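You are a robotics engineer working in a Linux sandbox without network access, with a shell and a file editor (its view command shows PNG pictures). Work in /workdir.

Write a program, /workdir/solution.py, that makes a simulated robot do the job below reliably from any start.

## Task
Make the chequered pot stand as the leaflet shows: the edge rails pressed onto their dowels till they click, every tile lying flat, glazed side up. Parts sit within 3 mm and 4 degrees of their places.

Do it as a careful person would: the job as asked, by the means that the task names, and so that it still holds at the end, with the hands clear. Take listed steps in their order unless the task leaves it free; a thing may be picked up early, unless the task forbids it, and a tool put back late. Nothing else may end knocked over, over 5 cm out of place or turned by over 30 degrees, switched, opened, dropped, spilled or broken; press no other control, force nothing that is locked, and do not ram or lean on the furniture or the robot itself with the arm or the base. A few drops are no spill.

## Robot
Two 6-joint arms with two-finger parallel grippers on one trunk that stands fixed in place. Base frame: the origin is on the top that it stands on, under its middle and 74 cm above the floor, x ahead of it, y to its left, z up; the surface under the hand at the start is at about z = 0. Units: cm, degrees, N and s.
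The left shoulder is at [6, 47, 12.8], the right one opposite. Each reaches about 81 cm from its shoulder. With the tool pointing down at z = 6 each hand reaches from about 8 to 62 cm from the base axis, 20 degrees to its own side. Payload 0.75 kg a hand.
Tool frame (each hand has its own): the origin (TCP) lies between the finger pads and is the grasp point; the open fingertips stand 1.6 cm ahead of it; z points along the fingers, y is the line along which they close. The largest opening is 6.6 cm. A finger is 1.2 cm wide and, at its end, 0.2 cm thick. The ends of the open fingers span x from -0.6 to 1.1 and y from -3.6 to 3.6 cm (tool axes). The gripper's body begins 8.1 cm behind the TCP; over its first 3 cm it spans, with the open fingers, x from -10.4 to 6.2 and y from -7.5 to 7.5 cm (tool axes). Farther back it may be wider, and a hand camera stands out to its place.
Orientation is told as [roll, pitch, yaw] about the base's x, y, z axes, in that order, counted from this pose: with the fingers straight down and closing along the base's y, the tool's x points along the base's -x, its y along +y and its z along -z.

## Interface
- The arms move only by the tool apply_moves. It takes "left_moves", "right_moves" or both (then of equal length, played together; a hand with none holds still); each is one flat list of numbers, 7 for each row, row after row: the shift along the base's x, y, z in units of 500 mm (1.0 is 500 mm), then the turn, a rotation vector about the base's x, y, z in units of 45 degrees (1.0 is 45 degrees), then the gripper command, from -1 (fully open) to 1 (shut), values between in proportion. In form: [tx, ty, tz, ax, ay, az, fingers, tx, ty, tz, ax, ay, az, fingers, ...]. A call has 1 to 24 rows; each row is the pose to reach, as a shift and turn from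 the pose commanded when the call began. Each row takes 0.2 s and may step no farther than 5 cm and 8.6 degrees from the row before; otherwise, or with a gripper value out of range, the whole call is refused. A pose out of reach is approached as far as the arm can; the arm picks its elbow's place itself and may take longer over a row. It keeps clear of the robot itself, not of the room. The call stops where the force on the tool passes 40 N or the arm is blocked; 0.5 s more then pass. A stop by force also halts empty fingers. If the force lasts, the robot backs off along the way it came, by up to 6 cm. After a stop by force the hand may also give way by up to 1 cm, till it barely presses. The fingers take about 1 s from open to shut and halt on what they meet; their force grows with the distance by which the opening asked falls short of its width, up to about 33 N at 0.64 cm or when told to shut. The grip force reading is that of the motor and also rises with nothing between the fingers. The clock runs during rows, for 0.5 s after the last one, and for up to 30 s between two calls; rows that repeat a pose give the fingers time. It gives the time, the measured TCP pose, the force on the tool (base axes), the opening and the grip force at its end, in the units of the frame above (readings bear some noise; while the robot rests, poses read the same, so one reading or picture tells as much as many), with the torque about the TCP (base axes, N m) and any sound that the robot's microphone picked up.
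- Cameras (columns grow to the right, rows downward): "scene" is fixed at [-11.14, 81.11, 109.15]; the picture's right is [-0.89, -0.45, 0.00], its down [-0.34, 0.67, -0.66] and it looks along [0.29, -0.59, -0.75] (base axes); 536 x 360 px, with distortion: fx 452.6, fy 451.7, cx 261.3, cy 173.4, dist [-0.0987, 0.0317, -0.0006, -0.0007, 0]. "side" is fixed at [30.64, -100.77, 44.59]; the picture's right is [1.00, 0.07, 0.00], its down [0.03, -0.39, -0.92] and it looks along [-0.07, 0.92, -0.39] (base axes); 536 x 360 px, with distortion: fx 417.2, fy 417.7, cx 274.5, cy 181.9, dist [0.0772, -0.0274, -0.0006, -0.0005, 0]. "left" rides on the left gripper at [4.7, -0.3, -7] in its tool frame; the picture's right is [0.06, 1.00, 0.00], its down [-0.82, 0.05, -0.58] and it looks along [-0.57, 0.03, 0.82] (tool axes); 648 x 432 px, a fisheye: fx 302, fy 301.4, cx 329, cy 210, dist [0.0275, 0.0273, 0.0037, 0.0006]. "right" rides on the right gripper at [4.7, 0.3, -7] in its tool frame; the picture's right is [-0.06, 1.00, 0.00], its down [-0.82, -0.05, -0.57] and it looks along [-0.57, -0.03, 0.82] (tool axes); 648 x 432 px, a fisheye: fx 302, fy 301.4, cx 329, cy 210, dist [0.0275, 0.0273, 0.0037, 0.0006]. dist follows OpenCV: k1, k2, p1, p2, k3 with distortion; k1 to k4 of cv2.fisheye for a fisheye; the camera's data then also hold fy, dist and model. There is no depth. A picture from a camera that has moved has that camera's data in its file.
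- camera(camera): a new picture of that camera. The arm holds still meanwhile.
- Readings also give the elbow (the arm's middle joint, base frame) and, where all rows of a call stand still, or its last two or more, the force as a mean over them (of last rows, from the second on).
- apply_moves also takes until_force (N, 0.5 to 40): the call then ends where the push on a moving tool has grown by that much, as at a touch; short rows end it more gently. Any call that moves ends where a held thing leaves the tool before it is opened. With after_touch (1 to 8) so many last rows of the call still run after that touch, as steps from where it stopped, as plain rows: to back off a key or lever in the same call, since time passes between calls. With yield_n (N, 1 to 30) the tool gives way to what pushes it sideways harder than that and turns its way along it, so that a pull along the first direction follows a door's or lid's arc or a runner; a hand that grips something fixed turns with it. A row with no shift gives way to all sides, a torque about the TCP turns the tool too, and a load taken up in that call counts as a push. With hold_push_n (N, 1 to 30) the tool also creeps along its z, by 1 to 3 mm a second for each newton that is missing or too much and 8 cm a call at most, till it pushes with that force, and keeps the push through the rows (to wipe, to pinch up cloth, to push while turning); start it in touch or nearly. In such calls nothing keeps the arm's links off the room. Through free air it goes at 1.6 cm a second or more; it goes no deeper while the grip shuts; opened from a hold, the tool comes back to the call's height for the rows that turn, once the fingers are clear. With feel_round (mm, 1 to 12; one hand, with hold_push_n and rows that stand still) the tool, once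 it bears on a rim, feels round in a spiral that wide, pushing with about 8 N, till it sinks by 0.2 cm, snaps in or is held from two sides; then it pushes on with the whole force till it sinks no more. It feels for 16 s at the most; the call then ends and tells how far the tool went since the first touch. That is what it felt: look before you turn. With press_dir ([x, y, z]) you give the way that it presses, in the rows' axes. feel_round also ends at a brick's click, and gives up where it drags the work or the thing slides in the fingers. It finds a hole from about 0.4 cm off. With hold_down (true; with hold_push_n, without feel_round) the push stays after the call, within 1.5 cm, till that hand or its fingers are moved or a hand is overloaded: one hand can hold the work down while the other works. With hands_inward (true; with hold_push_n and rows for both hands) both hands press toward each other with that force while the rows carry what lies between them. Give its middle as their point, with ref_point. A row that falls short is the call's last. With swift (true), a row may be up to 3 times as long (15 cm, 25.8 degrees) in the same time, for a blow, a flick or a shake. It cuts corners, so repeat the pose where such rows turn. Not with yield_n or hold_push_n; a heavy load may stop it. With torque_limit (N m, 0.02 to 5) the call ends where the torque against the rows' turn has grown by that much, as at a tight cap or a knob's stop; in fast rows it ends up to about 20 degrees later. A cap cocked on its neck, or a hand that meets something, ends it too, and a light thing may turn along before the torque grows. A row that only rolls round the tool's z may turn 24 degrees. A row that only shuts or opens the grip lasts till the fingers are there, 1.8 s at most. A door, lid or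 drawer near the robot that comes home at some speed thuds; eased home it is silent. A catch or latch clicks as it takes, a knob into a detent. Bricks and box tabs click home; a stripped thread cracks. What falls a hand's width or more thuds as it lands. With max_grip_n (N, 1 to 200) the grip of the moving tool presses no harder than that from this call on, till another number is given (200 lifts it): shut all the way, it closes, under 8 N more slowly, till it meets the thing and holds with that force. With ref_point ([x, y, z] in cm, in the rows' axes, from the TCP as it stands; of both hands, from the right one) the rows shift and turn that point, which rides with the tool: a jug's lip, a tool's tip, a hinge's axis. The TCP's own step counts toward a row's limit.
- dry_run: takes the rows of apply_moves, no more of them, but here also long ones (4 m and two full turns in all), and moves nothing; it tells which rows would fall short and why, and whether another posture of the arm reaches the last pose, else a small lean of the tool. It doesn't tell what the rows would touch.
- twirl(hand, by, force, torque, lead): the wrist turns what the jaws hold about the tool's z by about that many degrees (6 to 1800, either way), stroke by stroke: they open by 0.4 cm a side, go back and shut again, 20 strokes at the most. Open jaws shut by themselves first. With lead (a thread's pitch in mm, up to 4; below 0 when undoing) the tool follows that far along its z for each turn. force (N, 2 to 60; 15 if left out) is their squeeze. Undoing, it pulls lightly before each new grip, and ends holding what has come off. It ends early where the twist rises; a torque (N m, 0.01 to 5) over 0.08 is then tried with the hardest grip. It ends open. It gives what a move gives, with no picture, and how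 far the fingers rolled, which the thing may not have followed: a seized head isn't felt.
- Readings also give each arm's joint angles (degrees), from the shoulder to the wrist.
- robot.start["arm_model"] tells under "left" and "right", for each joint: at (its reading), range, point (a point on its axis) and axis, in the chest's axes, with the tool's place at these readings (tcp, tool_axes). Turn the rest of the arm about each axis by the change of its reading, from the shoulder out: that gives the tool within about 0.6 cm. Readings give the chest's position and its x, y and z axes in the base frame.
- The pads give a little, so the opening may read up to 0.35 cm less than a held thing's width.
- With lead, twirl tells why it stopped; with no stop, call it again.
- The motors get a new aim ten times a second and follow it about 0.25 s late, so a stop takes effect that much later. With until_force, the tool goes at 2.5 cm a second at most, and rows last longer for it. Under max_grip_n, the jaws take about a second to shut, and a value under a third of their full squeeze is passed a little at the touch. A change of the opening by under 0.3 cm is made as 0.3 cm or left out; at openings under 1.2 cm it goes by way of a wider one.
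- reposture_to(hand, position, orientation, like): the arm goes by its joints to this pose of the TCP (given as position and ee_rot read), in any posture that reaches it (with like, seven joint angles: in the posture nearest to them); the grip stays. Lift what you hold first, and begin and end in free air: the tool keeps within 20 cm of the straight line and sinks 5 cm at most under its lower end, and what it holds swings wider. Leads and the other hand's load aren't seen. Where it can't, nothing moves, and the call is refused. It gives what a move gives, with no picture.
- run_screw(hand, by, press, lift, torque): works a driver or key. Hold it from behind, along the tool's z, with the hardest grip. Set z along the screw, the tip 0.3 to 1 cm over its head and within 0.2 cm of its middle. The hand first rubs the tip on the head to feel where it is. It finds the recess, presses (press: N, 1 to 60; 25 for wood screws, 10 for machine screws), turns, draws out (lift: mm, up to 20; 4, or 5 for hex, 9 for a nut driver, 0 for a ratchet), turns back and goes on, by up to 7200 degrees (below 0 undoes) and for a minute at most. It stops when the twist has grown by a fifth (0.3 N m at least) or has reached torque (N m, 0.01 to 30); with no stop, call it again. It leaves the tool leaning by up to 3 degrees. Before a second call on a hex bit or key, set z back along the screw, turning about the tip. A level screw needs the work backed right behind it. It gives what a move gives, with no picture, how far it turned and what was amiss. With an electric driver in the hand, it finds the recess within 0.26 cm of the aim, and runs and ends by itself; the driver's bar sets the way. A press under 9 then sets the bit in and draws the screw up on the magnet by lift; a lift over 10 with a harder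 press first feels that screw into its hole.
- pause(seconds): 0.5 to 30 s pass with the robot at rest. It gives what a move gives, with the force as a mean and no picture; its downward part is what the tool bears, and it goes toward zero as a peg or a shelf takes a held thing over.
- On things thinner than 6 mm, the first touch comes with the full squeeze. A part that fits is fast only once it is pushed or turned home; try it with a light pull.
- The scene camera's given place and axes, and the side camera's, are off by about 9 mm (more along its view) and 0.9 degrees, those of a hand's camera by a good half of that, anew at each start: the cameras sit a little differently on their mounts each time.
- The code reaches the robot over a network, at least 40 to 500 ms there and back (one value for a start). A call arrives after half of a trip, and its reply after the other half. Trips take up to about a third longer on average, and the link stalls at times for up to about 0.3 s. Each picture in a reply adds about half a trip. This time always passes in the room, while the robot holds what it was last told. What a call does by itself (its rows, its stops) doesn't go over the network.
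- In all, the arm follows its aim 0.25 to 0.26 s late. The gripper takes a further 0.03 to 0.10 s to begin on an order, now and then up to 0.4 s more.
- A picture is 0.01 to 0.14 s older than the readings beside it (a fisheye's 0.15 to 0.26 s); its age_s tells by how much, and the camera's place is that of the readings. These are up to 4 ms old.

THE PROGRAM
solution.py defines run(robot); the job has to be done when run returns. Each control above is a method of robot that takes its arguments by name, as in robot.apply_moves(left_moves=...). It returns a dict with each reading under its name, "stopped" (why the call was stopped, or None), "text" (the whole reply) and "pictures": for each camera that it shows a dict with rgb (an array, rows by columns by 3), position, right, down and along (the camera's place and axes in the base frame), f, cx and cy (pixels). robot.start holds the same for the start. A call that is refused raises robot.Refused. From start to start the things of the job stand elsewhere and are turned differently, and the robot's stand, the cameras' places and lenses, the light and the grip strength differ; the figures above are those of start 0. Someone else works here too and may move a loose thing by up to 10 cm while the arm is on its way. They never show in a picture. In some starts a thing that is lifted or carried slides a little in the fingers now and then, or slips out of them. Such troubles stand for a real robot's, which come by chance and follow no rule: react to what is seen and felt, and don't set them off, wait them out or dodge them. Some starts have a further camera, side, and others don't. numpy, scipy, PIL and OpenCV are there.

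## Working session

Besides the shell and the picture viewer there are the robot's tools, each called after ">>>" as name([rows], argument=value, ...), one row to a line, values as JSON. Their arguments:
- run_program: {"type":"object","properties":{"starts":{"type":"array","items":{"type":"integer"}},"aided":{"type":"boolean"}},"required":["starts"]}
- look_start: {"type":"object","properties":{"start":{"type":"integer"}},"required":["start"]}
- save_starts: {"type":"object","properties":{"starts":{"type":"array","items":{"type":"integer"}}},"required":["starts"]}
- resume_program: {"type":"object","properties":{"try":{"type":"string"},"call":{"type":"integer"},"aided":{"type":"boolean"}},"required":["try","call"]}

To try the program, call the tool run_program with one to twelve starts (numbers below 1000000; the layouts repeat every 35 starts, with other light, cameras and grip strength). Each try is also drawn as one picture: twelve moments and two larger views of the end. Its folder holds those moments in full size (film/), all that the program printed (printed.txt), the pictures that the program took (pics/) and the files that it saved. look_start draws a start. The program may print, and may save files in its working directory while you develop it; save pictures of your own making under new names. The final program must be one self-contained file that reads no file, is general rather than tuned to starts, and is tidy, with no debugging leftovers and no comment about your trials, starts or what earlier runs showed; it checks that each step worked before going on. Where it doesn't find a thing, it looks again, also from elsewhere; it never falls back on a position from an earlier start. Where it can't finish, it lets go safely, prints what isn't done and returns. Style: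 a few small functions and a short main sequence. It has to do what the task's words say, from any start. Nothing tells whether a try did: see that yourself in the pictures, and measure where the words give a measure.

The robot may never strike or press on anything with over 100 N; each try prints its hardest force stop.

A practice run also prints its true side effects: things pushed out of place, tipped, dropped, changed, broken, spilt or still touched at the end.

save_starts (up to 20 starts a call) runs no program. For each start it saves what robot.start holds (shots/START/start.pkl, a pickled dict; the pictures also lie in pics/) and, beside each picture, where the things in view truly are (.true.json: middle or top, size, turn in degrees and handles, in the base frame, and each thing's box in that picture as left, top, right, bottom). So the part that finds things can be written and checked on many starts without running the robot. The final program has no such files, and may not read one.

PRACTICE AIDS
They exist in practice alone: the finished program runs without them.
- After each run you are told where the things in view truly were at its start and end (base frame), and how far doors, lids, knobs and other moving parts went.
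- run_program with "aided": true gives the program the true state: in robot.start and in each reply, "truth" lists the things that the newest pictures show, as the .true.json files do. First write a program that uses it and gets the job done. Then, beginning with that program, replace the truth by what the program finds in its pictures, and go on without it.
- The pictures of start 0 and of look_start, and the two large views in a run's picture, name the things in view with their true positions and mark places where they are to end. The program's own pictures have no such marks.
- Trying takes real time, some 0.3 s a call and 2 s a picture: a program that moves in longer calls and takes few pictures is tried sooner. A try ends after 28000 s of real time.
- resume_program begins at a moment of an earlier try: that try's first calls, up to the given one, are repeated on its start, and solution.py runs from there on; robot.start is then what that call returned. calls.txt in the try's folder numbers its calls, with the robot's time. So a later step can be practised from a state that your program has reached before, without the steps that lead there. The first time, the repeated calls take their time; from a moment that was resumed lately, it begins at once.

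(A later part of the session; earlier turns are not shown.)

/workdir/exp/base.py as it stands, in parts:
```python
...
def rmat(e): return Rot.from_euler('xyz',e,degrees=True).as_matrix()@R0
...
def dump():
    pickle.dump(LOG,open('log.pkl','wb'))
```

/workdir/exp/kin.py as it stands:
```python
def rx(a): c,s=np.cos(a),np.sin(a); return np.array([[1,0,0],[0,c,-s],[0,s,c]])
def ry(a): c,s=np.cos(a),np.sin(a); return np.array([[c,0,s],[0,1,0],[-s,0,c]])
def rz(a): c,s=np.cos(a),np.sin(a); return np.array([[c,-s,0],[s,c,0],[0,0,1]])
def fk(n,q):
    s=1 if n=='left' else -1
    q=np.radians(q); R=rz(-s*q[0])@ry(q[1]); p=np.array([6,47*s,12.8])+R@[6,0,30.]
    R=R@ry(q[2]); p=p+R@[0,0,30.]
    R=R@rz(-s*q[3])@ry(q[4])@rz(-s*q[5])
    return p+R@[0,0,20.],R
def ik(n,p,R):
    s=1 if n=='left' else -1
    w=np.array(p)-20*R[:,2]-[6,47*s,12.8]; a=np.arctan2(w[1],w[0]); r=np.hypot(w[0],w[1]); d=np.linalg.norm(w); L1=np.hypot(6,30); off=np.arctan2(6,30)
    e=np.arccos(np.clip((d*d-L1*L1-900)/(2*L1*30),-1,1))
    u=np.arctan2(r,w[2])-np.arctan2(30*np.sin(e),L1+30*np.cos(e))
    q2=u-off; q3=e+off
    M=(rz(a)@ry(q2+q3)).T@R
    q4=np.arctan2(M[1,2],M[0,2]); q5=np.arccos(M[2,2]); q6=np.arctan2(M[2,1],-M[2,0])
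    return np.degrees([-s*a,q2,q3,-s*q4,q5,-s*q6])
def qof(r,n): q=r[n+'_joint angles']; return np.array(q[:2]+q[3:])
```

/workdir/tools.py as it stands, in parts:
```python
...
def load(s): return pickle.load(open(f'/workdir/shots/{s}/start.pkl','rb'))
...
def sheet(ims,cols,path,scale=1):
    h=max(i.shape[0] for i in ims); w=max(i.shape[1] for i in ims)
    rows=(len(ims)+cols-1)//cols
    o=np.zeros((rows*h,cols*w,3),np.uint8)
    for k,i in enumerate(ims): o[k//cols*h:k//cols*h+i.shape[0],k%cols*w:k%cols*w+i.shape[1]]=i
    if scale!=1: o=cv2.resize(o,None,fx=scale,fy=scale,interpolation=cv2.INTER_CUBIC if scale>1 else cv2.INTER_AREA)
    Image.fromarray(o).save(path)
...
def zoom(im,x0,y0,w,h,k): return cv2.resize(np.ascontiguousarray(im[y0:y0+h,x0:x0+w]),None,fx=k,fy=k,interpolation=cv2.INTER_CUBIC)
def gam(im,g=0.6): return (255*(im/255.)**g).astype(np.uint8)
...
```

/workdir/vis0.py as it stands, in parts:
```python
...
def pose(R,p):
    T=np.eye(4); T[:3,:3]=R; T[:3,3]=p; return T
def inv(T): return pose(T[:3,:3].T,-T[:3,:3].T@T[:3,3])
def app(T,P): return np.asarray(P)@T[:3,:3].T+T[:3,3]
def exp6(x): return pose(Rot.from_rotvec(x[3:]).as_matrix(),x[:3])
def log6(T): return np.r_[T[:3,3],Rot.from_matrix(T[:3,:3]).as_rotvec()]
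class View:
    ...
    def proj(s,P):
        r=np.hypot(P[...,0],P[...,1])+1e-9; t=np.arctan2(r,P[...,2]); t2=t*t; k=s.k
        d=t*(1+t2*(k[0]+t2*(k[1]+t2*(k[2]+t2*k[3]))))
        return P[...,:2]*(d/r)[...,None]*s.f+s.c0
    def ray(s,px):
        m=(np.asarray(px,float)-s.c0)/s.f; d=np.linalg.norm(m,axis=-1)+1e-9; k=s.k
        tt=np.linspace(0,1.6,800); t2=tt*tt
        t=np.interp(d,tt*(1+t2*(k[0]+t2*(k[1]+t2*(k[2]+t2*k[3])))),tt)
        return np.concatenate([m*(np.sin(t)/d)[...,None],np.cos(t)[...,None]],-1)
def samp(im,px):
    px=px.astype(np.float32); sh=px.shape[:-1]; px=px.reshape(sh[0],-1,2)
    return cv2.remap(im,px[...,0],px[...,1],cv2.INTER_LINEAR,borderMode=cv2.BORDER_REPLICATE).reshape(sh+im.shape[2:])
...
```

View /workdir/v/a.png

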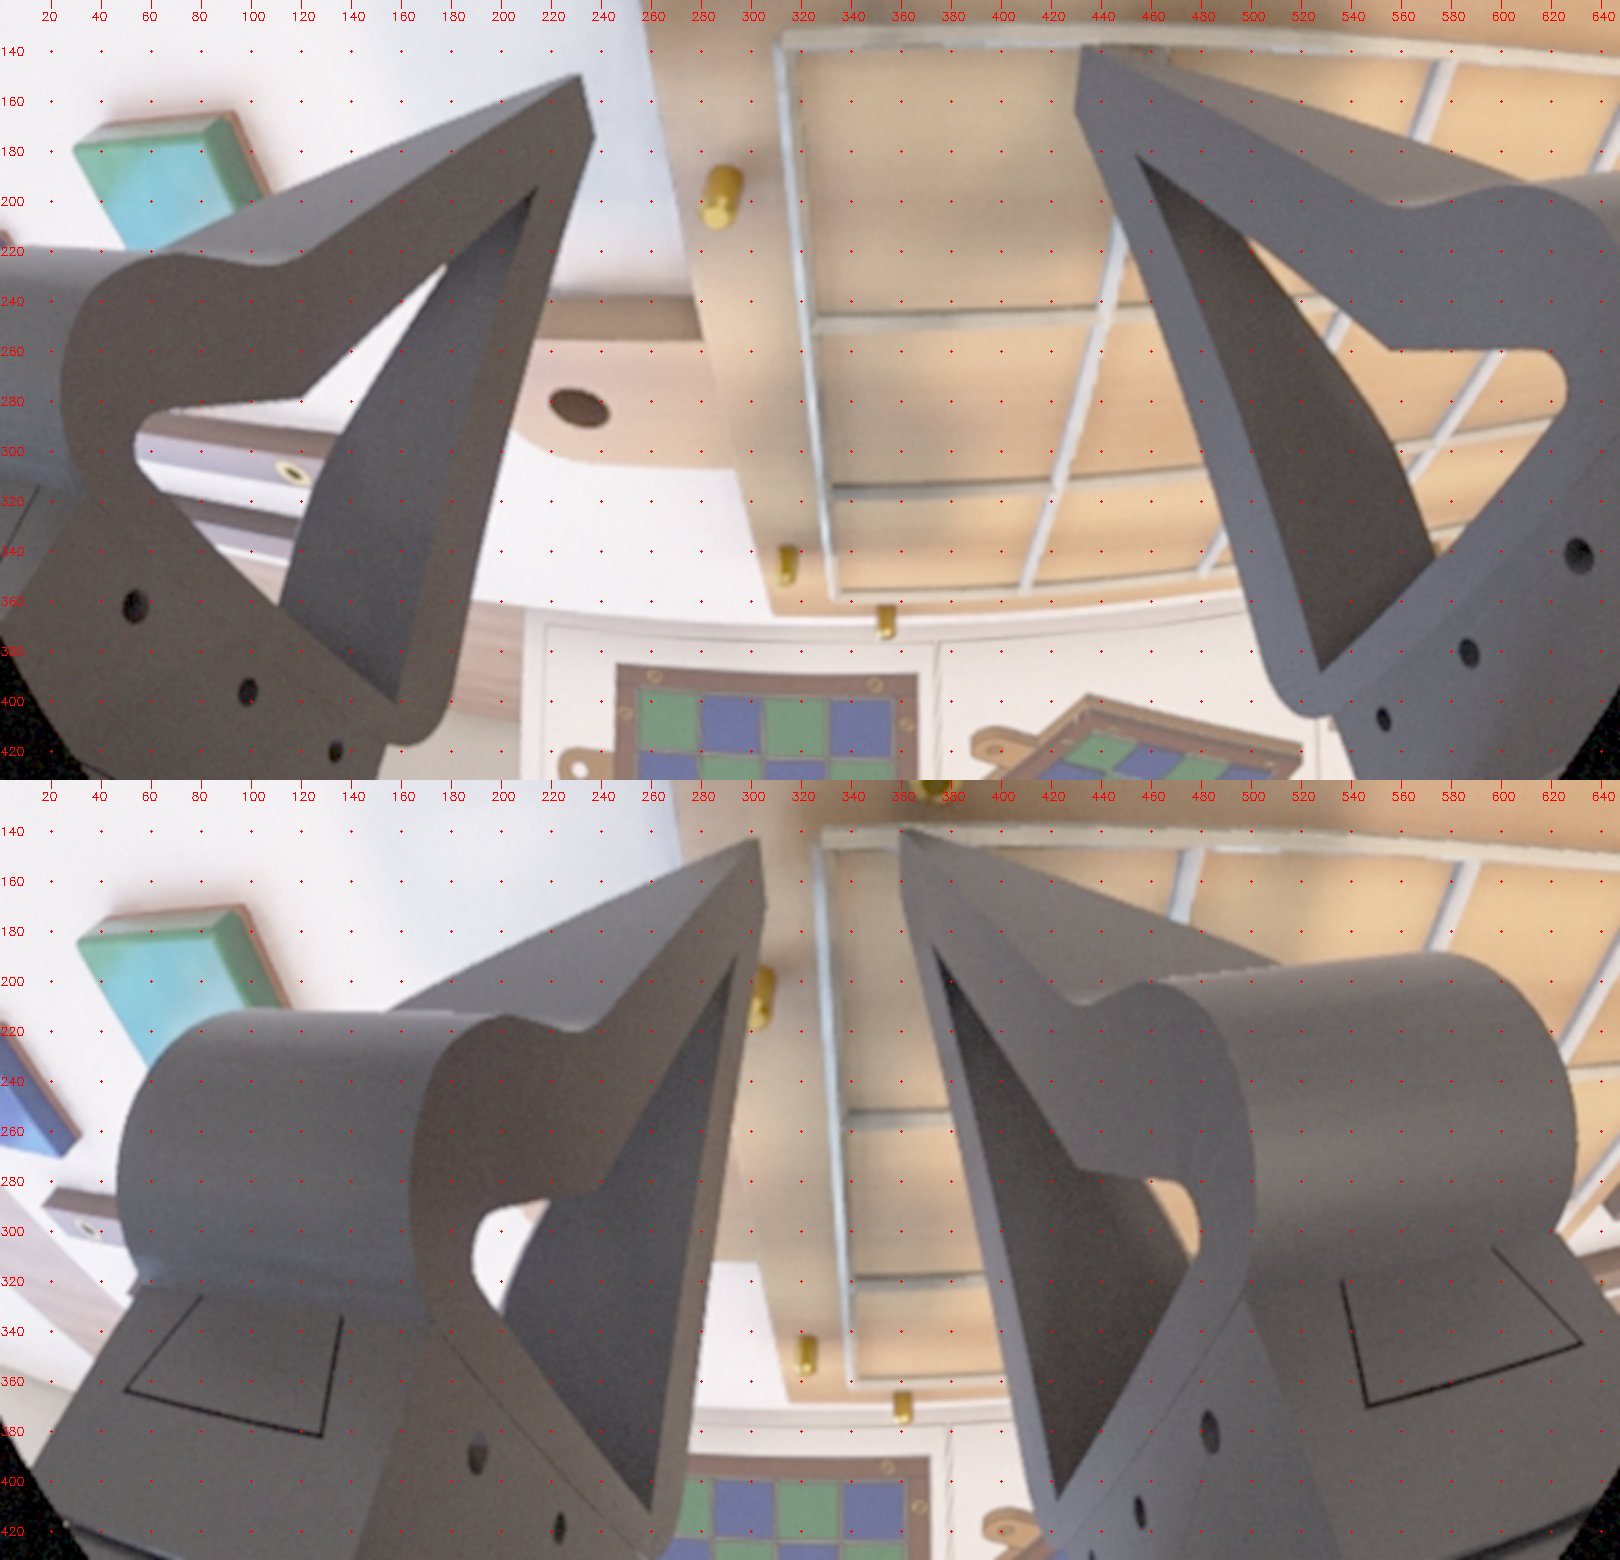

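```bash
cd /workdir; python3 - <<'E'
exec(open('/workdir/exp/base.py').read()); exec(open('/workdir/exp/kin.py').read())
from tools import *; from vis0 import *
np.set_printoptions(linewidth=200,suppress=True,precision=2)
r=load(0); v=View(r['pictures']['right']); Tt=pose(rmat(r['right_ee_rot']),r['right_position']); X=inv(Tt)@v.T
print(X)
pts={'tip':[(232,149),(433,137),(302.5,143),(360.5,139)],
'tip2':[(237.5,174),(429.5,164),(306,169),(359.5,165)],
'hole apex':[(215,193),(454,181),(294.5,189),(373,185)],
'hole bottom':[(158,400),(528,388),(260,413),(423,408)],
'hole corner':[(120,279),(556,260),(238,284),(431,274)],
'screw1':[(54,362),(631,342),(190.5,388),(484,381)],
'screw2':[(99,396),(587.5,381),(223.5,418),(455.5,412)],
'dip':[(108,226),(561,203),(230,220),(433,210)],
'knuckle top':[(70,221),(605,194),(202,214),(462,200)],
}
for k,p in pts.items():
    A=[];b=[]
    for px,(s,w) in zip(p,[(-1,6.59),(1,6.59),(-1,1.81),(1,1.81)]):
        d=X[:3,:3]@v.ray(px); M=np.eye(3)-np.outer(d,d)
        A.append(M@np.diag([1,s,1])); b.append(M@(X[:3,3]-[0,s*w/2,0]))
    x=np.linalg.lstsq(np.vstack(A),np.concatenate(b),rcond=None)[0]
    print(k,x,[np.round(v.proj(app(inv(X),x*[1,s,1]+[0,s*w/2,0]))-px,1).tolist() for px,(s,w) in zip(p,[(-1,6.59),(1,6.59),(-1,1.81),(1,1.81)])])
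ims=[]
for s in range(24):
  for n in ('left','right'):
    r=load(s); v=View(r['pictures'][n]); X=inv(pose(rmat(r[n+'_ee_rot']),r[n+'_position']))@v.T
    im=zoom(gam(v.rgb),190,100,280,110,1.5).copy()
    for sg in (-1,1):
        p=v.proj(app(inv(X),[0.6,sg*3.3,1.6])); cv2.circle(im,tuple(int(a) for a in (p-[190,100]+.5)*1.5),2,(255,0,0),-1)
    ims.append(im)
sheet(ims[:32],4,'v/a.png')
E
```

```text
[[-0.06 -0.82 -0.57  4.73]
 [ 1.   -0.05 -0.03  0.22]
 [-0.   -0.57  0.82 -7.05]
 [ 0.    0.    0.    1.  ]]
tip [1.07 0.04 2.04] [[-2.6, -0.3], [-3.1, 0.6], [-2.9, -0.2], [-2.4, 0.5]]
tip2 [ 0.15 -0.    1.95] [[-2.1, -0.2], [-2.6, -0.4], [-2.5, -0.0], [-2.0, 1.1]]
hole apex [0.42 0.21 0.23] [[-2.7, 0.8], [-3.4, 0.5], [-3.7, -0.3], [-3.1, -0.4]]
hole bottom [-1.55  0.75 -5.15] [[-3.0, 0.1], [-3.7, 0.9], [-4.4, -0.5], [-3.6, -0.0]]
hole corner [ 1.24  0.63 -3.96] [[-3.6, 0.3], [-4.6, 0.8], [-5.4, -1.3], [-4.5, 0.9]]
screw1 [ 1.39  0.81 -5.83] [[-3.7, -0.6], [-5.1, 1.2], [-7.0, 0.0], [-6.0, 0.2]]
screw2 [ 0.2   0.8  -5.82] [[-3.6, -0.5], [-4.9, 0.4], [-5.6, 0.1], [-4.6, 0.8]]
dip [ 2.16  0.62 -3.53] [[-2.8, -0.4], [-3.8, 0.4], [-6.0, 0.5], [-5.1, 0.5]]
knuckle top [ 2.76  0.69 -4.19] [[-5.6, -0.0], [-7.1, 0.4], [-9.1, 0.1], [-8.2, 1.1]]
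```

View /workdir/v/a.png

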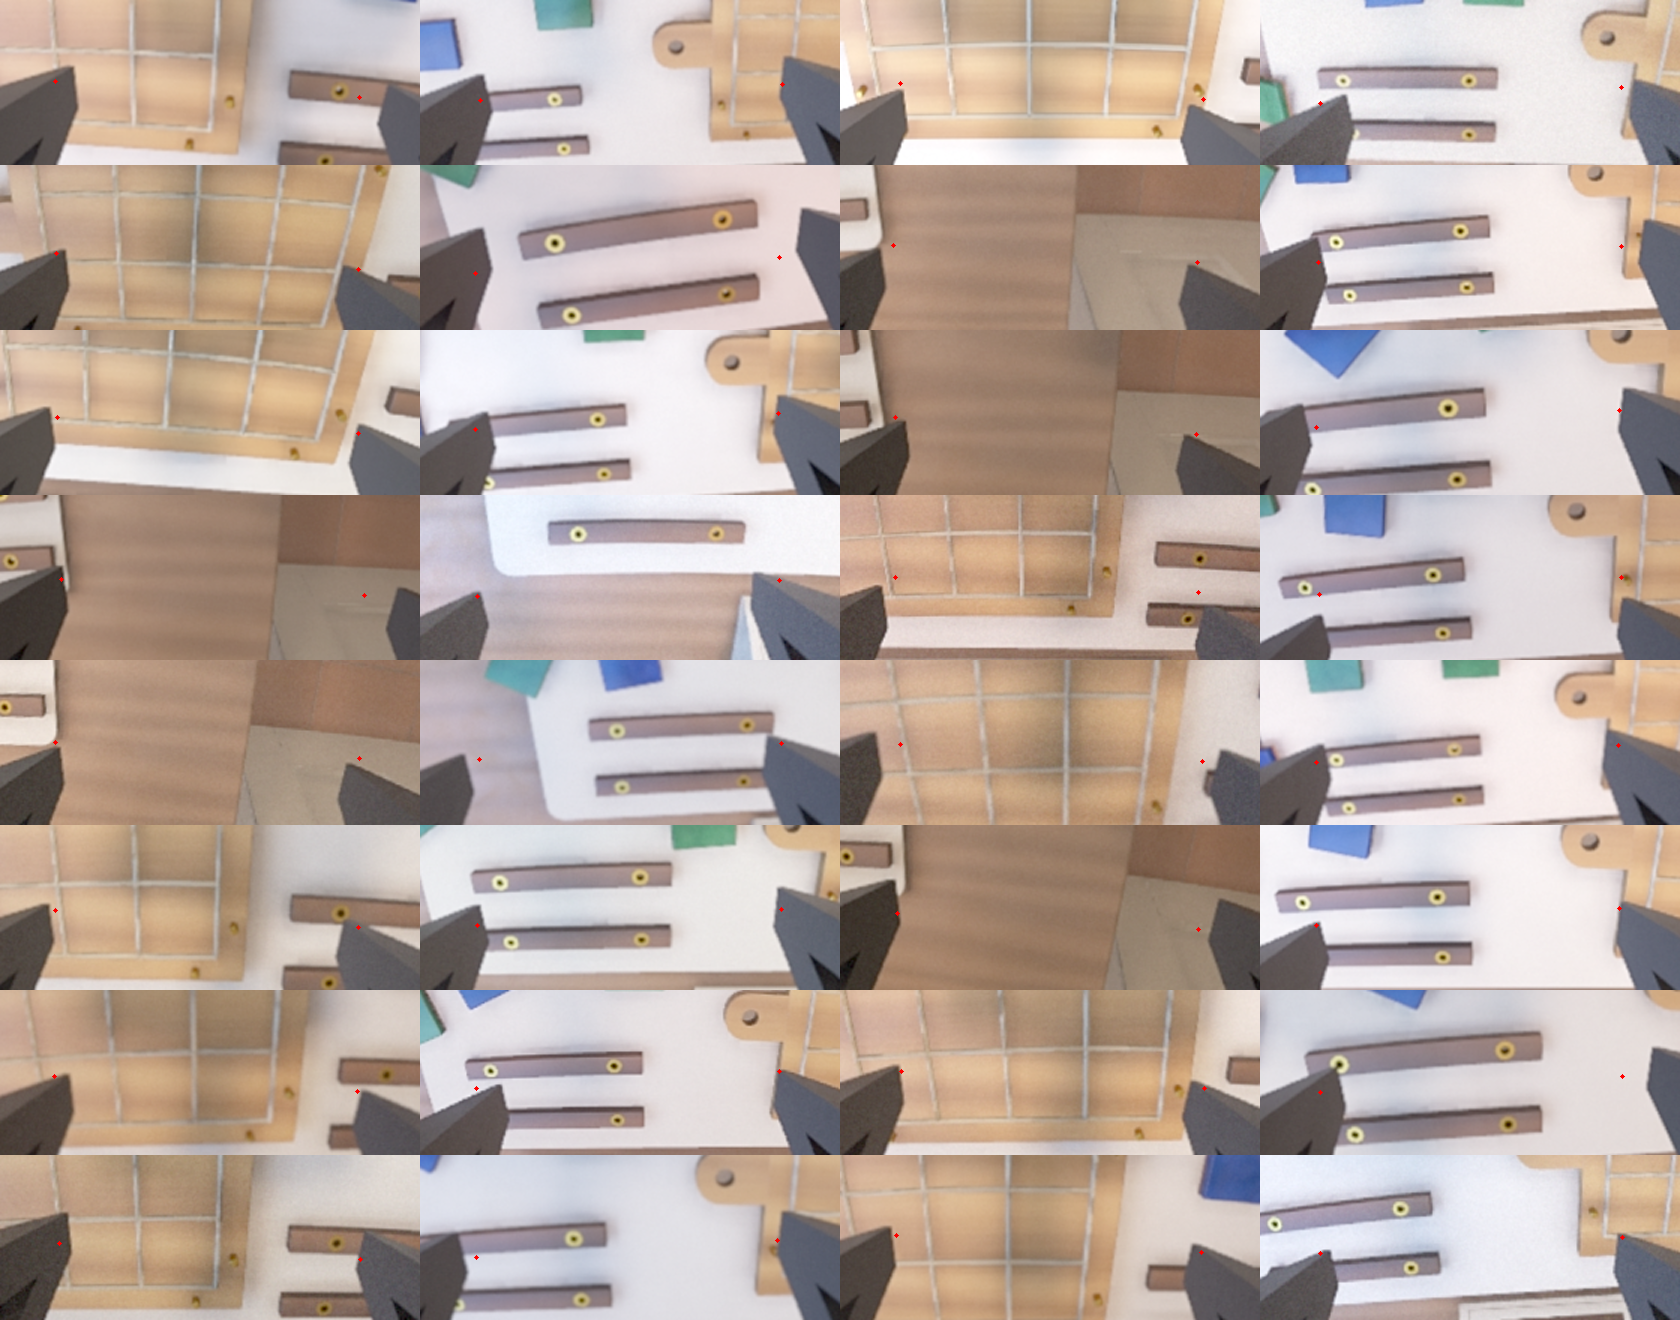

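```bash
cd /workdir; cat > vis1.py <<'E'
from vis0 import *
TINT={'wood':(1,0,-1),'rib':(-1,0,1),'blue':(-.25,-.75,1),'green':(-.75,1,-.25)}
def tint(rgb,kind):
    total=rgb.sum(-1)+30
    return -.25*np.log(total) if kind=='dark' else rgb@np.array(TINT[kind],np.float32)/total
def seg(a,b,step,margin=0.):
    L=np.linalg.norm(b-a); n=int((L-2*margin)/step+.5)
    if n<1: return np.zeros((0,3)),np.zeros((0,3))
    t=(margin+(np.arange(n)+.5)*(L-2*margin)/n)/L
    return a+t[:,None]*(b-a),np.tile((b-a)/L,(n,1))
def box(c,size): return np.array(c)+np.array([[x,y,z] for x in(-.5,.5) for y in(-.5,.5) for z in(-.5,.5)])*size
def outline_idx(V,eye):
    flat=(V[:,:2]-eye[:2])/np.maximum(eye[2]-V[:,2:],.1)
    return cv2.convexHull(flat.astype(np.float32),clockwise=False,returnPoints=False)[:,0]
def normals(v,T,P,D):
    px=v.proj(app(T,P)); t=v.proj(app(T,P+.02*D))-px; t/=np.linalg.norm(t,axis=1)[:,None]+1e-12
    return px,t,np.stack([-t[:,1],t[:,0]],1)
def search(v,T,P,D,kinds,reach):
    """n points outward; returns targets, normals, strengths"""
    px,t,n=normals(v,T,P,D)
    o=np.arange(-reach-4,reach+4.1,.5)
    prof=samp(v.im,px[:,None,None]+o[None,:,None,None]*n[:,None,None]+np.arange(-3,4,1.5)[None,None,:,None]*t[:,None,None]).mean(2)
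    prof=cv2.GaussianBlur(prof,(5,1),1.2)
    g=np.linalg.norm(prof[:,10:-6]-prof[:,6:-10],axis=2); o=o[8:-8]
    f=np.zeros(prof.shape[:2],np.float32)
    for k in set(kinds): f[kinds==k]=tint(prof[kinds==k],k)
    step=f[:,3:-13]-f[:,13:-3]
    peak=np.zeros_like(g,bool); peak[:,1:-1]=(g[:,1:-1]>=g[:,:-2])&(g[:,1:-1]>g[:,2:])
    score=peak*np.clip(step,0,.25)*np.sqrt(g)*(1-.5*(o/reach)**2)
    i=np.clip(score.argmax(1),1,len(o)-2); r=np.arange(len(P))
    a,b,c=g[r,i-1],g[r,i],g[r,i+1]
    off=o[i]+.25*np.clip((a-c)/np.minimum(a-2*b+c,-1e-6),-1,1)
    return px+off[:,None]*n,n,np.clip((step[r,i]-.02)/.06,0,1)*peak[r,i]
def solve(v,T,T0,sig,P,tgt,n,w,scale):
    for it in range(4):
        res=lambda T:((v.proj(app(T,P))-tgt)*n).sum(1)
        r=res(T); J=np.stack([(res(T@exp6(e*1e-4))-r)/1e-4 for e in np.eye(6)],1)
        W=w/(1+(r/scale)**2)**2/(2*scale)**2
        H=J.T@(J*W[:,None])+np.diag(1/sig**2)
        T=T@exp6(-np.linalg.solve(H,J.T@(W*r)+log6(inv(T0)@T)/sig**2))
    return T,res(T),H
def inview(v,T,P):
    px=v.proj(app(T,P)); h,w=v.im.shape[:2]
    return (px[:,0]>5)&(px[:,0]<w-6)&(px[:,1]>4)&(px[:,1]<h-5)&(np.linalg.norm(px-v.c0,axis=1)<345)
def draw(v,T,P,tgt=None,w=None,k=2,im=None,col=(255,0,0)):
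    if im is None: im=cv2.resize((255*(v.rgb/255.)**.7).astype(np.uint8),None,fx=k,fy=k,interpolation=cv2.INTER_CUBIC)
    if tgt is not None:
        for p,ww in zip(tgt,w):
            if ww>.3: cv2.circle(im,tuple(int(a*8) for a in (p+.5)*k-.5),12,(255,255,0),-1,cv2.LINE_AA,3)
    for p in v.proj(app(T,P)): cv2.circle(im,tuple(int(a*8) for a in (p+.5)*k-.5),8,col,-1,cv2.LINE_AA,3)
    return im
E
cat > fitfinger.py <<'E'
exec(open('/workdir/exp/base.py').read()); exec(open('/workdir/exp/kin.py').read())
from tools import *; from vis1 import *
from scipy.optimize import least_squares
np.set_printoptions(linewidth=200,suppress=True,precision=3)
# polyline of the +y finger: outer far, outer tip, tip, tip2, inner far
F=np.array([[1.6,2.6,-2.8],[1.07,.15,1.6],[1.07,0,1.6],[.15,0,1.55],[-1.7,0,-4.4]])
def model(F,w):
    P=[];D=[]
    for s in (1,-1):
        G=F*[1,s,1]+[0,s*w/2,0]
        for a,b,ts in ((0,1,np.linspace(.1,.93,16)),(2,3,np.linspace(.25,.75,6)),(3,4,np.linspace(.06,.95,16))):
            P.append(G[a]+ts[:,None]*(G[b]-G[a])); D.append(np.tile(s*(G[b]-G[a])/np.linalg.norm(G[b]-G[a]),(len(ts),1)))
    return np.vstack(P),np.vstack(D)
def coarse(v,T,P,D):
    px,t,n=normals(v,T,P,D); f=np.clip(tint(cv2.GaussianBlur(v.im,(0,0),2),'dark'),-1.5,-1.3)
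    g=np.arange(-1.4,1.41,.14); S=np.stack(np.meshgrid(g,g,g),-1).reshape(-1,1,3)
    q=v.proj(app(T,P[None]+S))
    sc=(samp(f,q-4*n)-samp(f,q+4*n)).mean(1)
    return T@pose(np.eye(3),S[sc.argmax(),0])
v=View(load(0)['pictures']['right']); r=load(0); X=inv(pose(rmat(r['right_ee_rot']),r['right_position']))@v.T
# outer edge by triangulation of planes
def plane(p1,p2,s,w):
    n=np.cross(X[:3,:3]@v.ray(p1),X[:3,:3]@v.ray(p2)); n/=np.linalg.norm(n); return n*[1,s,1],n@(X[:3,3]+[0,.08,0]-[0,s*w/2,0])
pl=[plane((230,149),(62,220),-1,6.59),plane((436,137),(606,193),1,6.59),plane((300,143),(154,212),-1,1.81),plane((364,139),(512,193),1,1.81)]
for z in (2,-3):
    A=np.array([n[:2] for n,d in pl]); b=np.array([d-n[2]*z for n,d in pl]); print(z,np.linalg.lstsq(A,b,rcond=None)[0])
pl=[plane((237.5,174),(181,390),-1,6.59),plane((429.5,164),(505,380),1,6.59),plane((306,169),(274,400),-1,1.81),plane((359.5,165),(407,400),1,1.81)]
for z in (2,-3):
    A=np.array([n[:2] for n,d in pl]); b=np.array([d-n[2]*z for n,d in pl]); print(z,np.linalg.lstsq(A,b,rcond=None)[0])
E
python3 fitfinger.py
```

```text
2 [1.021 0.326]
-3 [1.914 2.696]
2 [0.065 0.03 ]
-3 [-1.63   0.469]
```

```bash
cd /workdir; sed -i '/^v=View(load(0)/,$d' fitfinger.py; cat >> fitfinger.py <<'E'
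F=np.array([[1.85,2.55,-3.],[1.05,.2,1.6],[1.05,0,1.6],[.1,0,1.55],[-1.65,.45,-3.4]])
groups=[]
for s in list(range(38))+[70,71]:
  r=load(s)
  for n in ('left','right'):
    v=View(r['pictures'][n]); X=inv(pose(rmat(r[n+'_ee_rot']),r[n+'_position']))@v.T
    g=[(v,6.59)]
    if s==0 and n=='right':
        g+=[(View(r2['pictures']['right']),w) for (tag,_,r2),w in zip(pickle.load(open('runs/004_start0/log.pkl','rb'))[2:6],(6.59,0,1.81,4.8)) if w]
    groups.append([s,n,inv(X),g,None])
sig=np.array([.4,.4,.4,.008,.008,.008])
for it in range(4):
    obs=[]
    for G in groups:
        s,n,T0,g,T=G; v,w=g[0]; P,D=model(F,w); kinds=np.array(['dark']*len(P))
        if T is None: T=coarse(v,T0,P,D)
        for reach,sc in ((8,3),(4,1.5),(3,.7)):
            tgt,nn,ww=search(v,T,P,D,kinds,reach); T,res,H=solve(v,T,T0,sig,P,tgt,nn,ww,sc)
        G[4]=T
        obs.append([(v,w)+search(v,T,*model(F,w),kinds,5) for v,w in g])
    # Schur: linearise
    free=[(0,0),(0,1),(1,0),(1,1),(1,2),(2,0),(2,1),(2,2),(3,0),(3,1),(3,2),(4,0),(4,1)]
    for k in range(3):
      Hs=np.eye(len(free))/.3**2; bs=np.zeros(len(free)); back=[]; rr=[]
      for G,ob in zip(groups,obs):
        f=lambda F,T:np.concatenate([((v.proj(app(T,model(F,w)[0]))-tgt)*nn).sum(1) for v,w,tgt,nn,ww in ob])
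        T=G[4]; r=f(F,T); W=np.concatenate([o[4] for o in ob])/(1+(r/1.)**2)**2*(10 if len(ob)>1 else 1); rr.append(np.median(abs(r)))
        Jp=np.stack([(f(F,T@exp6(e*1e-4))-r)/1e-4 for e in np.eye(6)],1)
        Jf=[]
        for ij in free: F2=F.copy(); F2[ij]+=1e-4; Jf.append((f(F2,T)-r)/1e-4)
        Jf=np.array(Jf).T
        A=Jp.T@(Jp*W[:,None])+np.diag(1/sig**2); B=Jp.T@(Jf*W[:,None]); a=Jp.T@(W*r)+log6(inv(G[2])@T)/sig**2
        Hs+=Jf.T@(Jf*W[:,None])-B.T@np.linalg.solve(A,B); bs+=Jf.T@(W*r)-B.T@np.linalg.solve(A,a); back.append((A,B,a))
      for ij in ((2,1),(3,1)): i=free.index(ij); Hs[i,i]+=1/.01**2; bs[i]+=F[ij]/.01**2
      d=-np.linalg.solve(Hs,bs)
      for ij,x in zip(free,d): F[ij]+=x
      for G,(A,B,a) in zip(groups,back): G[4]=G[4]@exp6(-np.linalg.solve(A,a+B@d))
    print(F.round(3).tolist(),np.median(rr),np.sort(rr)[-5:])
E_=np.array([log6(inv(G[4]))*0+np.r_[inv(G[4])[:3,3]-inv(G[2])[:3,3],np.degrees(log6(inv(G[2])@G[4])[3:])] for G in groups])
print(E_.mean(0),E_.std(0)); print(E_[:8])
ims=[]
for G in groups[:8]:
    v,w=G[3][0]; P,D=model(F,w); tgt,nn,ww=search(v,G[4],P,D,kinds,3); ims.append(draw(v,G[4],P,tgt,ww,k=1.3)[130:])
sheet(ims,2,'v/a.png')
E
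time python3 fitfinger.py
```

```text
[[1.74, 2.164, -3.0], [0.795, 0.045, 1.796], [0.875, -0.013, 1.546], [-0.135, -0.019, 1.542], [-1.957, 0.49, -3.4]] 0.08352969995140465 [0.16  0.204 0.216 0.321 0.322]
[[1.73, 2.185, -3.0], [0.746, -0.029, 1.999], [0.95, -0.013, 1.536], [-0.135, -0.019, 1.534], [-1.956, 0.491, -3.4]] 0.08006189218280252 [0.15  0.18  0.208 0.403 0.465]
[[1.734, 2.177, -3.0], [0.71, -0.101, 2.17], [1.016, -0.012, 1.534], [-0.133, -0.019, 1.531], [-1.953, 0.491, -3.4]] 0.08437319287868641 [0.162 0.186 0.216 0.37  0.482]
[[1.735, 2.175, -3.0], [0.67, -0.181, 2.362], [1.082, -0.012, 1.533], [-0.133, -0.019, 1.531], [-1.953, 0.491, -3.4]] 0.08519046251447501 [0.176 0.2   0.209 0.401 0.502]
[ 0.    -0.033  0.006  0.051 -0.    -0.004] [0.384 0.261 0.476 0.269 0.269 0.279]
[[-0.228 -0.534  0.164  0.259  0.017 -0.104]
 [-0.233 -0.029 -0.371 -0.201  0.219 -0.242]
 [ 0.595  0.035 -0.519  0.508 -0.143 -0.044]
 [ 0.315 -0.403 -0.58  -0.18   0.012 -0.275]
 [ 0.583 -0.022 -0.899  0.386  0.124  0.201]
 [-0.875 -0.459 -0.121  0.524 -0.247 -0.306]
 [ 0.22   0.175  0.112  0.361 -0.04   0.23 ]
 [-0.535 -0.233  0.389 -0.19   0.116 -0.172]]
real	0m12.820s
user	0m12.041s
sys	0m1.130s
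```

View /workdir/v/a.png

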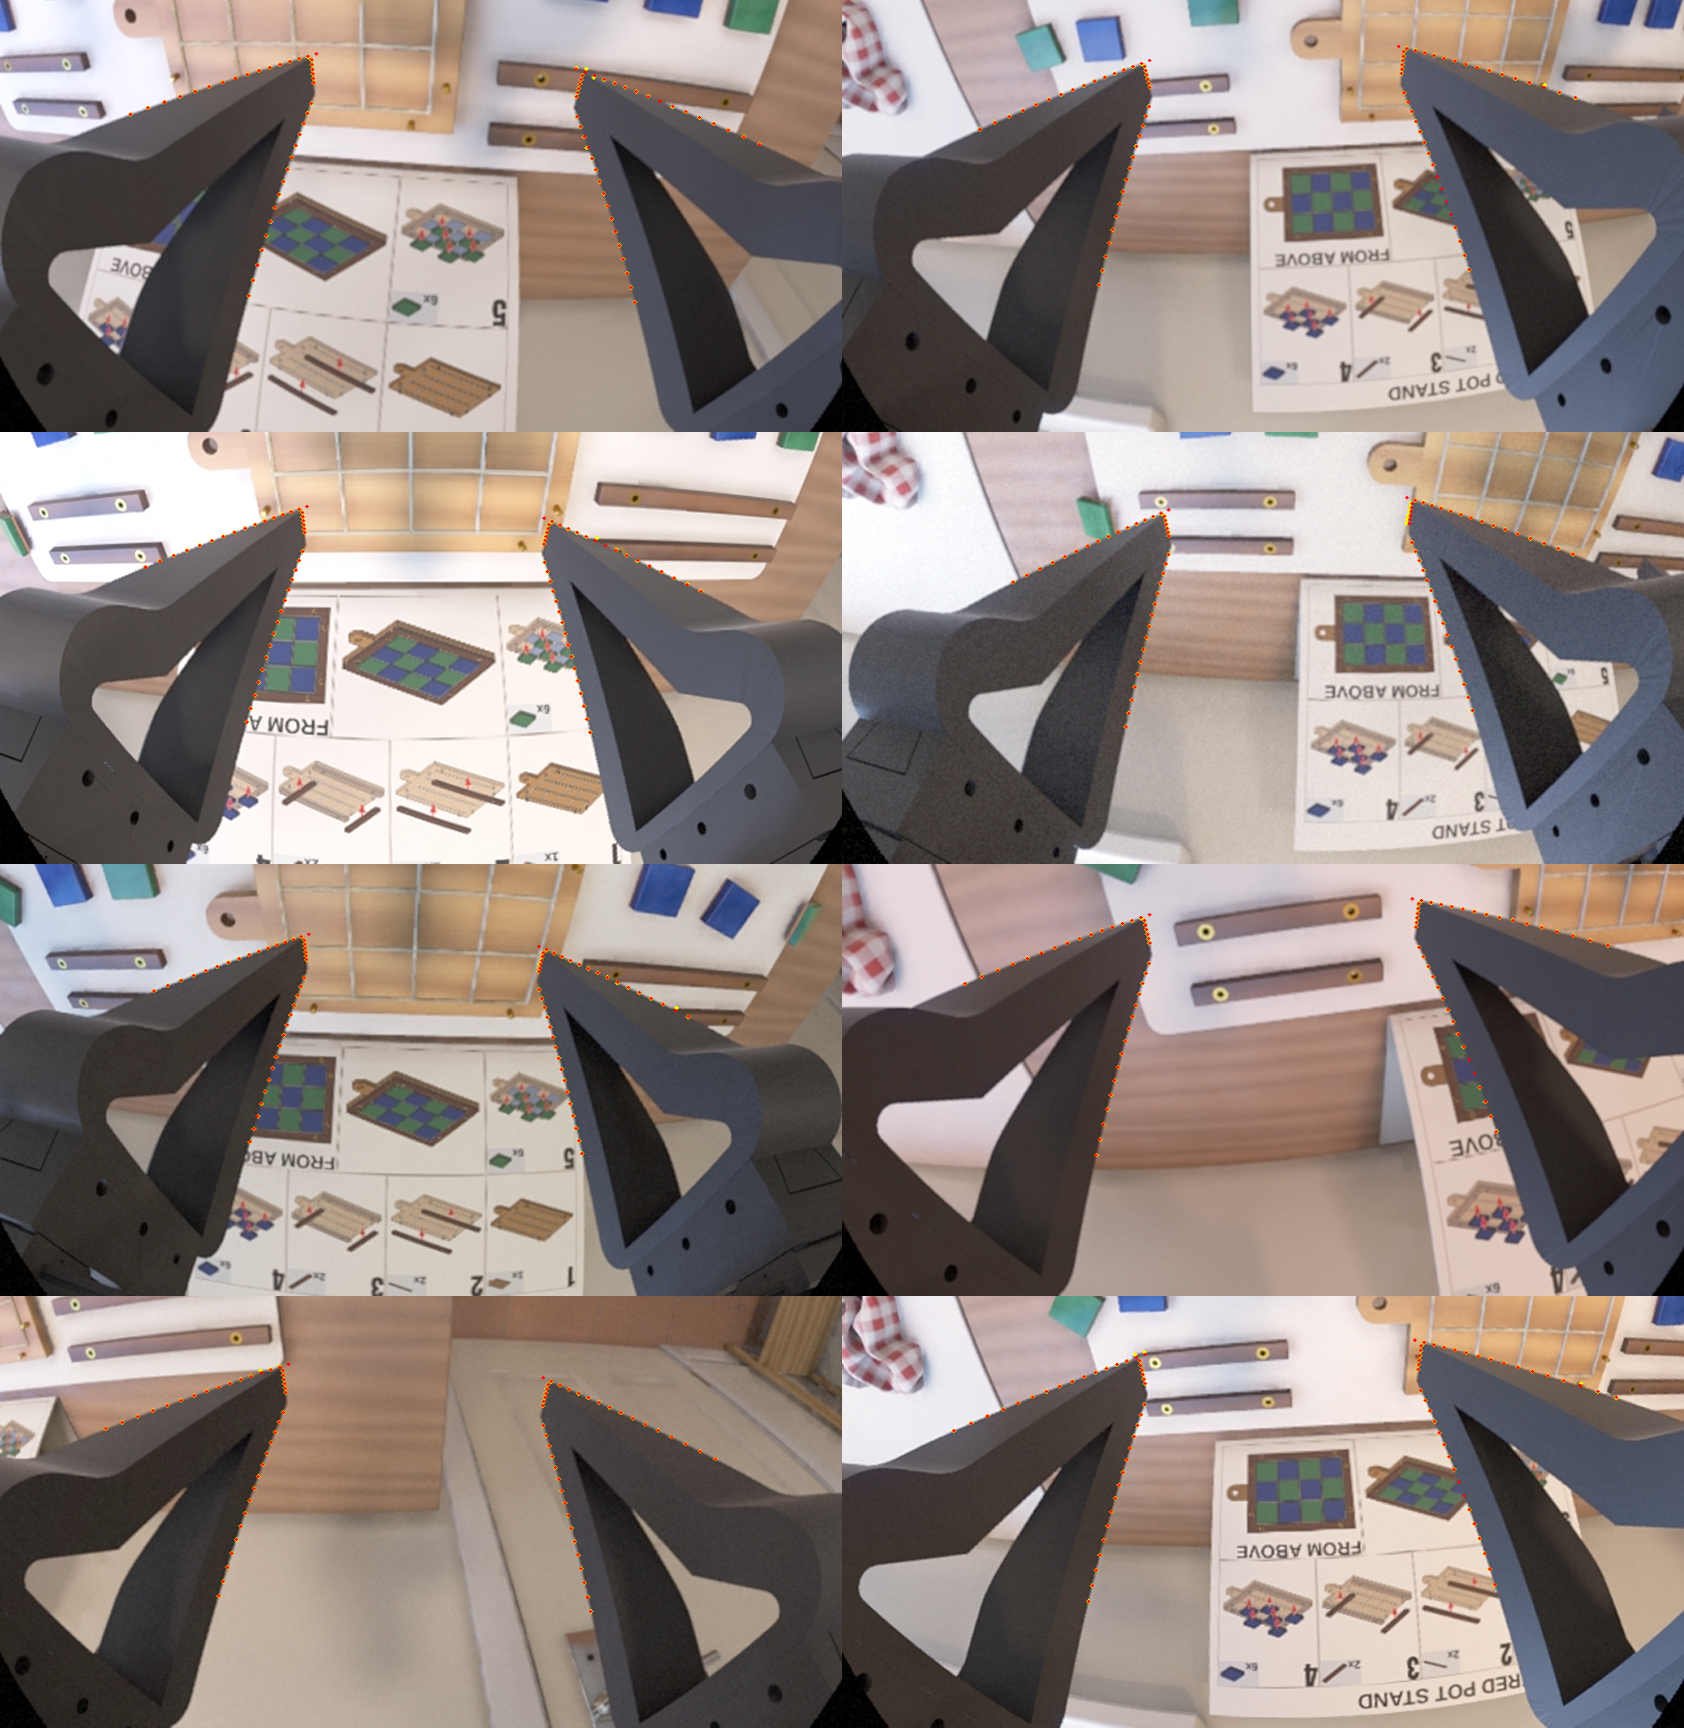

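```bash
cd /workdir; cat >> vis1.py <<'E'
FINGER=np.array([[1.735,2.175,-3.],[.83,.176,1.55],[.83,-.012,1.533],[-.133,-.019,1.531],[-1.953,.491,-3.4]])
def finger_edges(w):
    P=[];D=[]
    for s in (1,-1):
        G=FINGER*[1,s,1]+[0,s*w/2,0]
        for a,b,st,m in ((0,1,.28,.3),(2,3,.1,.2),(3,4,.3,.3)):
            p,d=seg(G[a],G[b],st,m); P.append(p); D.append(s*d)
    return np.vstack(P),np.vstack(D)
def mount(v,X0,w):
    P,D=finger_edges(w); T0=T=inv(X0); kinds=np.array(['dark']*len(P))
    px,t,n=normals(v,T,P,D); f=np.clip(tint(cv2.GaussianBlur(v.im,(0,0),2),'dark'),-1.5,-1.3)
    g=np.arange(-1.54,1.55,.14); S=np.stack(np.meshgrid(g,g,g),-1).reshape(-1,1,3)
    q=v.proj(app(T,P[None,::2]+S)); n=n[::2]
    T=T@pose(np.eye(3),S[(samp(f,q-4*n)-samp(f,q+4*n)).mean(1).argmax(),0])
    for reach,sc in ((8,3),(4,1.5),(3,.7)):
        tgt,nn,ww=search(v,T,P,D,kinds,reach); T,res,H=solve(v,T,T0,np.array([.5,.5,.5,.006,.006,.006]),P,tgt,nn,ww,sc)
    return inv(T),np.mean((abs(res)<1)*ww)
def finger_mask(v,X,w):
    m=np.zeros(v.im.shape[:2],np.uint8)
    for s in (1,-1):
        G=np.array([FINGER[0],FINGER[1],FINGER[2],FINGER[3],FINGER[4],[-2.7,.7,-5.4],[-3,.7,-7.5],[0,9,-7.5],[2.9,9,-3.8],[2.6,.7,-3.9],FINGER[0]])*[1,s,1]+[0,s*w/2,0]
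        pts=np.vstack([np.linspace(a,b,8) for a,b in zip(G,G[1:])])
        px=v.proj(app(inv(X),pts)).astype(np.int32)
        cv2.fillPoly(m,[px],1); cv2.fillPoly(m,[px[:64]],1); cv2.fillPoly(m,[px[56:]],1)
    return cv2.dilate(m,np.ones((9,9)))>0
E
cat > fitboard.py <<'E'
exec(open('/workdir/exp/base.py').read()); exec(open('/workdir/exp/kin.py').read())
from tools import *; from vis1 import *
np.set_printoptions(linewidth=200,suppress=True,precision=3)
PAR=np.array([5.2,5.2,.17,.3,19.5,24.8,1.4])
def solids(par):
    px,py,hw,h,W,L,th=par; S=[]
    for i in range(4):
        x=(i-1.5)*px; S.append(('rib',np.array([[x+a,y,b] for y in(-2*py,2*py) for a,b in((-hw,0),(hw,0),(0,h))])))
    for j in range(5):
        y=(j-2)*py; S.append(('rib',np.array([[x,y+a,b] for x in(-1.5*px,1.5*px) for a,b in((-hw,0),(hw,0),(0,h))])))
    S.append(('wood',box([0,0,-th/2],[W,L,th])))
    return S
def spec(par,eye):
    out=[]
    for k,(kind,V) in enumerate(solids(par)):
        idx=outline_idx(V,eye)
        for a,b in zip(idx,np.roll(idx,-1)):
            L=np.linalg.norm(V[b]-V[a])
            if L>3:
                n=int(L/.65); out+=[(k,a,b,t) for t in (np.arange(n)+.5)/n]
    return out
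def points(par,sp):
    S=solids(par); A=np.array([S[k][1][a] for k,a,b,t in sp]); B=np.array([S[k][1][b] for k,a,b,t in sp]); t=np.array([s[3] for s in sp])[:,None]
    return A+t*(B-A),(B-A)/np.linalg.norm(B-A,axis=1)[:,None],np.array([S[s[0]][0] for s in sp])
def visible(v,T,par,mask):
    sp=spec(par,inv(T)[:3,3]); P,D,K=points(par,sp); ok=inview(v,T,P)
    px=np.clip(v.proj(app(T,P)).astype(int),0,[647,431]); ok&=~mask[px[:,1],px[:,0]]
    ok&=~((P[:,1]<-12)&(abs(P[:,0])<3.5))
    return [s for s,o in zip(sp,ok) if o]
def track(v,T0,par,mask,steps=((12,5),(7,2.5),(4,1.2),(3,.7))):
    T=T0
    for reach,sc in steps:
        sp=visible(v,T,par,mask); P,D,K=points(par,sp)
        tgt,n,w=search(v,T,P,D,K,reach); T,res,H=solve(v,T,T0,np.array([2,2,2,.1,.1,.1]),P,tgt,n,w,sc)
    return T,sp,tgt,n,w,res
def coarse(v,T,par,mask,top=6):
    P,D,K=points(par,visible(v,T,par,mask)); P,D,K=P[::3],D[::3],K[::3]
    px,t,n=normals(v,T,P,D); f=tint(cv2.GaussianBlur(v.im,(0,0),2.5),'wood'); sg=np.where(K=='rib',-1,1)
    g=np.arange(-2.4,2.5,.2); S=np.stack(np.meshgrid(g,g,[-1.5,-.75,0,.75,1.5]),-1).reshape(-1,1,3)
    c=[]
    for a in (-4,-2,0,2,4):
        Ta=T@exp6(np.r_[0,0,0,0,0,np.radians(a)]); q=v.proj(app(Ta,P[None]+S))
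        sc=(np.clip(sg*(samp(f,q-3*n)-samp(f,q+3*n)),-.05,.05)).mean(1)
        for i in np.argsort(-sc)[:2]: c.append((sc[i],Ta@pose(np.eye(3),S[i,0])))
    return [T for s,T in sorted(c,key=lambda x:-x[0])[:top]]
if __name__=='__main__':
  recs=[]
  for st,yb in ((0,-5),(1,5)):
    L=pickle.load(open(f'runs/005_start{st}/log.pkl','rb')); r0=load(st); X={}
    for n in ('left','right'):
        v=View(r0['pictures'][n]); X0=inv(pose(rmat(r0[n+'_ee_rot']),r0[n+'_position']))@v.T; X[n]=(X0,)+mount(v,X0,6.59); print(n,X[n][2])
    for tag,n,r in L:
        v=View(r['pictures'][n]); X0,X1,_=X[n]; mask=finger_mask(v,X1,6.59); Tt=v.T@inv(X0)
        T0=inv(Tt@X1)@pose(np.eye(3),[37,yb,2.7])
        best=max((track(v,T,PAR,mask) for T in coarse(v,T0,PAR,mask)),key=lambda o:(o[4]*(abs(o[5])<1.2)).sum())
        recs.append(dict(st=st,tag=tag,n=n,v=v,X=X1,Tt=Tt,mask=mask,T=best[0],score=np.mean(best[4]*(abs(best[5])<1.2)),r={k:x for k,x in r.items() if k!='pictures'}))
  print(np.sort([r['score'] for r in recs]).round(2))
  ims=[]
  for r in recs[:3]+recs[38:41]:
    T,sp,tgt,n,w,res=track(r['v'],r['T'],PAR,r['mask'],((3,.7),)); ims.append(draw(r['v'],T,points(PAR,sp)[0],tgt,w,k=1.3))
  sheet(ims,2,'v/a.png')
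  for r in recs: r['v']=r['v'].c; r['mask']=None
  pickle.dump(recs,open('recs.pkl','wb'))
E
time python3 fitboard.py
```

```text
left 0.95396644
right 0.92105263
left 0.94970685
right 0.90789473
[0.38 0.41 0.42 0.43 0.43 0.45 0.45 0.46 0.46 0.48 0.49 0.49 0.5  0.5  0.51 0.51 0.51 0.52 0.52 0.53 0.55 0.56 0.56 0.56 0.56 0.57 0.57 0.57 0.58 0.58 0.59 0.59 0.59 0.6  0.61 0.61 0.61 0.61 0.61
 0.62 0.62 0.62 0.62 0.63 0.63 0.63 0.63 0.63 0.63 0.63 0.63 0.63 0.64 0.64 0.64 0.64 0.64 0.64 0.64 0.64 0.64 0.64 0.64 0.64 0.65 0.65 0.65 0.65 0.65 0.65 0.65 0.65 0.65 0.66 0.66 0.66 0.66 0.67
 0.67 0.67 0.67 0.67 0.67 0.67 0.68 0.68 0.68 0.68 0.69 0.69 0.69 0.7  0.7  0.7  0.7  0.7  0.71 0.71 0.71 0.72 0.72 0.72 0.72 0.72 0.72 0.73 0.73 0.73 0.73 0.73 0.74 0.74 0.74 0.74 0.75 0.75 0.75
 0.75 0.75 0.75 0.75 0.76 0.76 0.76 0.76 0.76 0.76 0.76 0.77 0.77 0.77 0.77 0.77 0.77 0.77 0.78 0.78 0.78 0.78 0.78 0.79 0.79 0.79 0.79 0.79 0.79 0.79 0.79 0.8  0.8  0.81 0.82]
real	0m52.798s
user	0m52.323s
sys	0m2.585s
```

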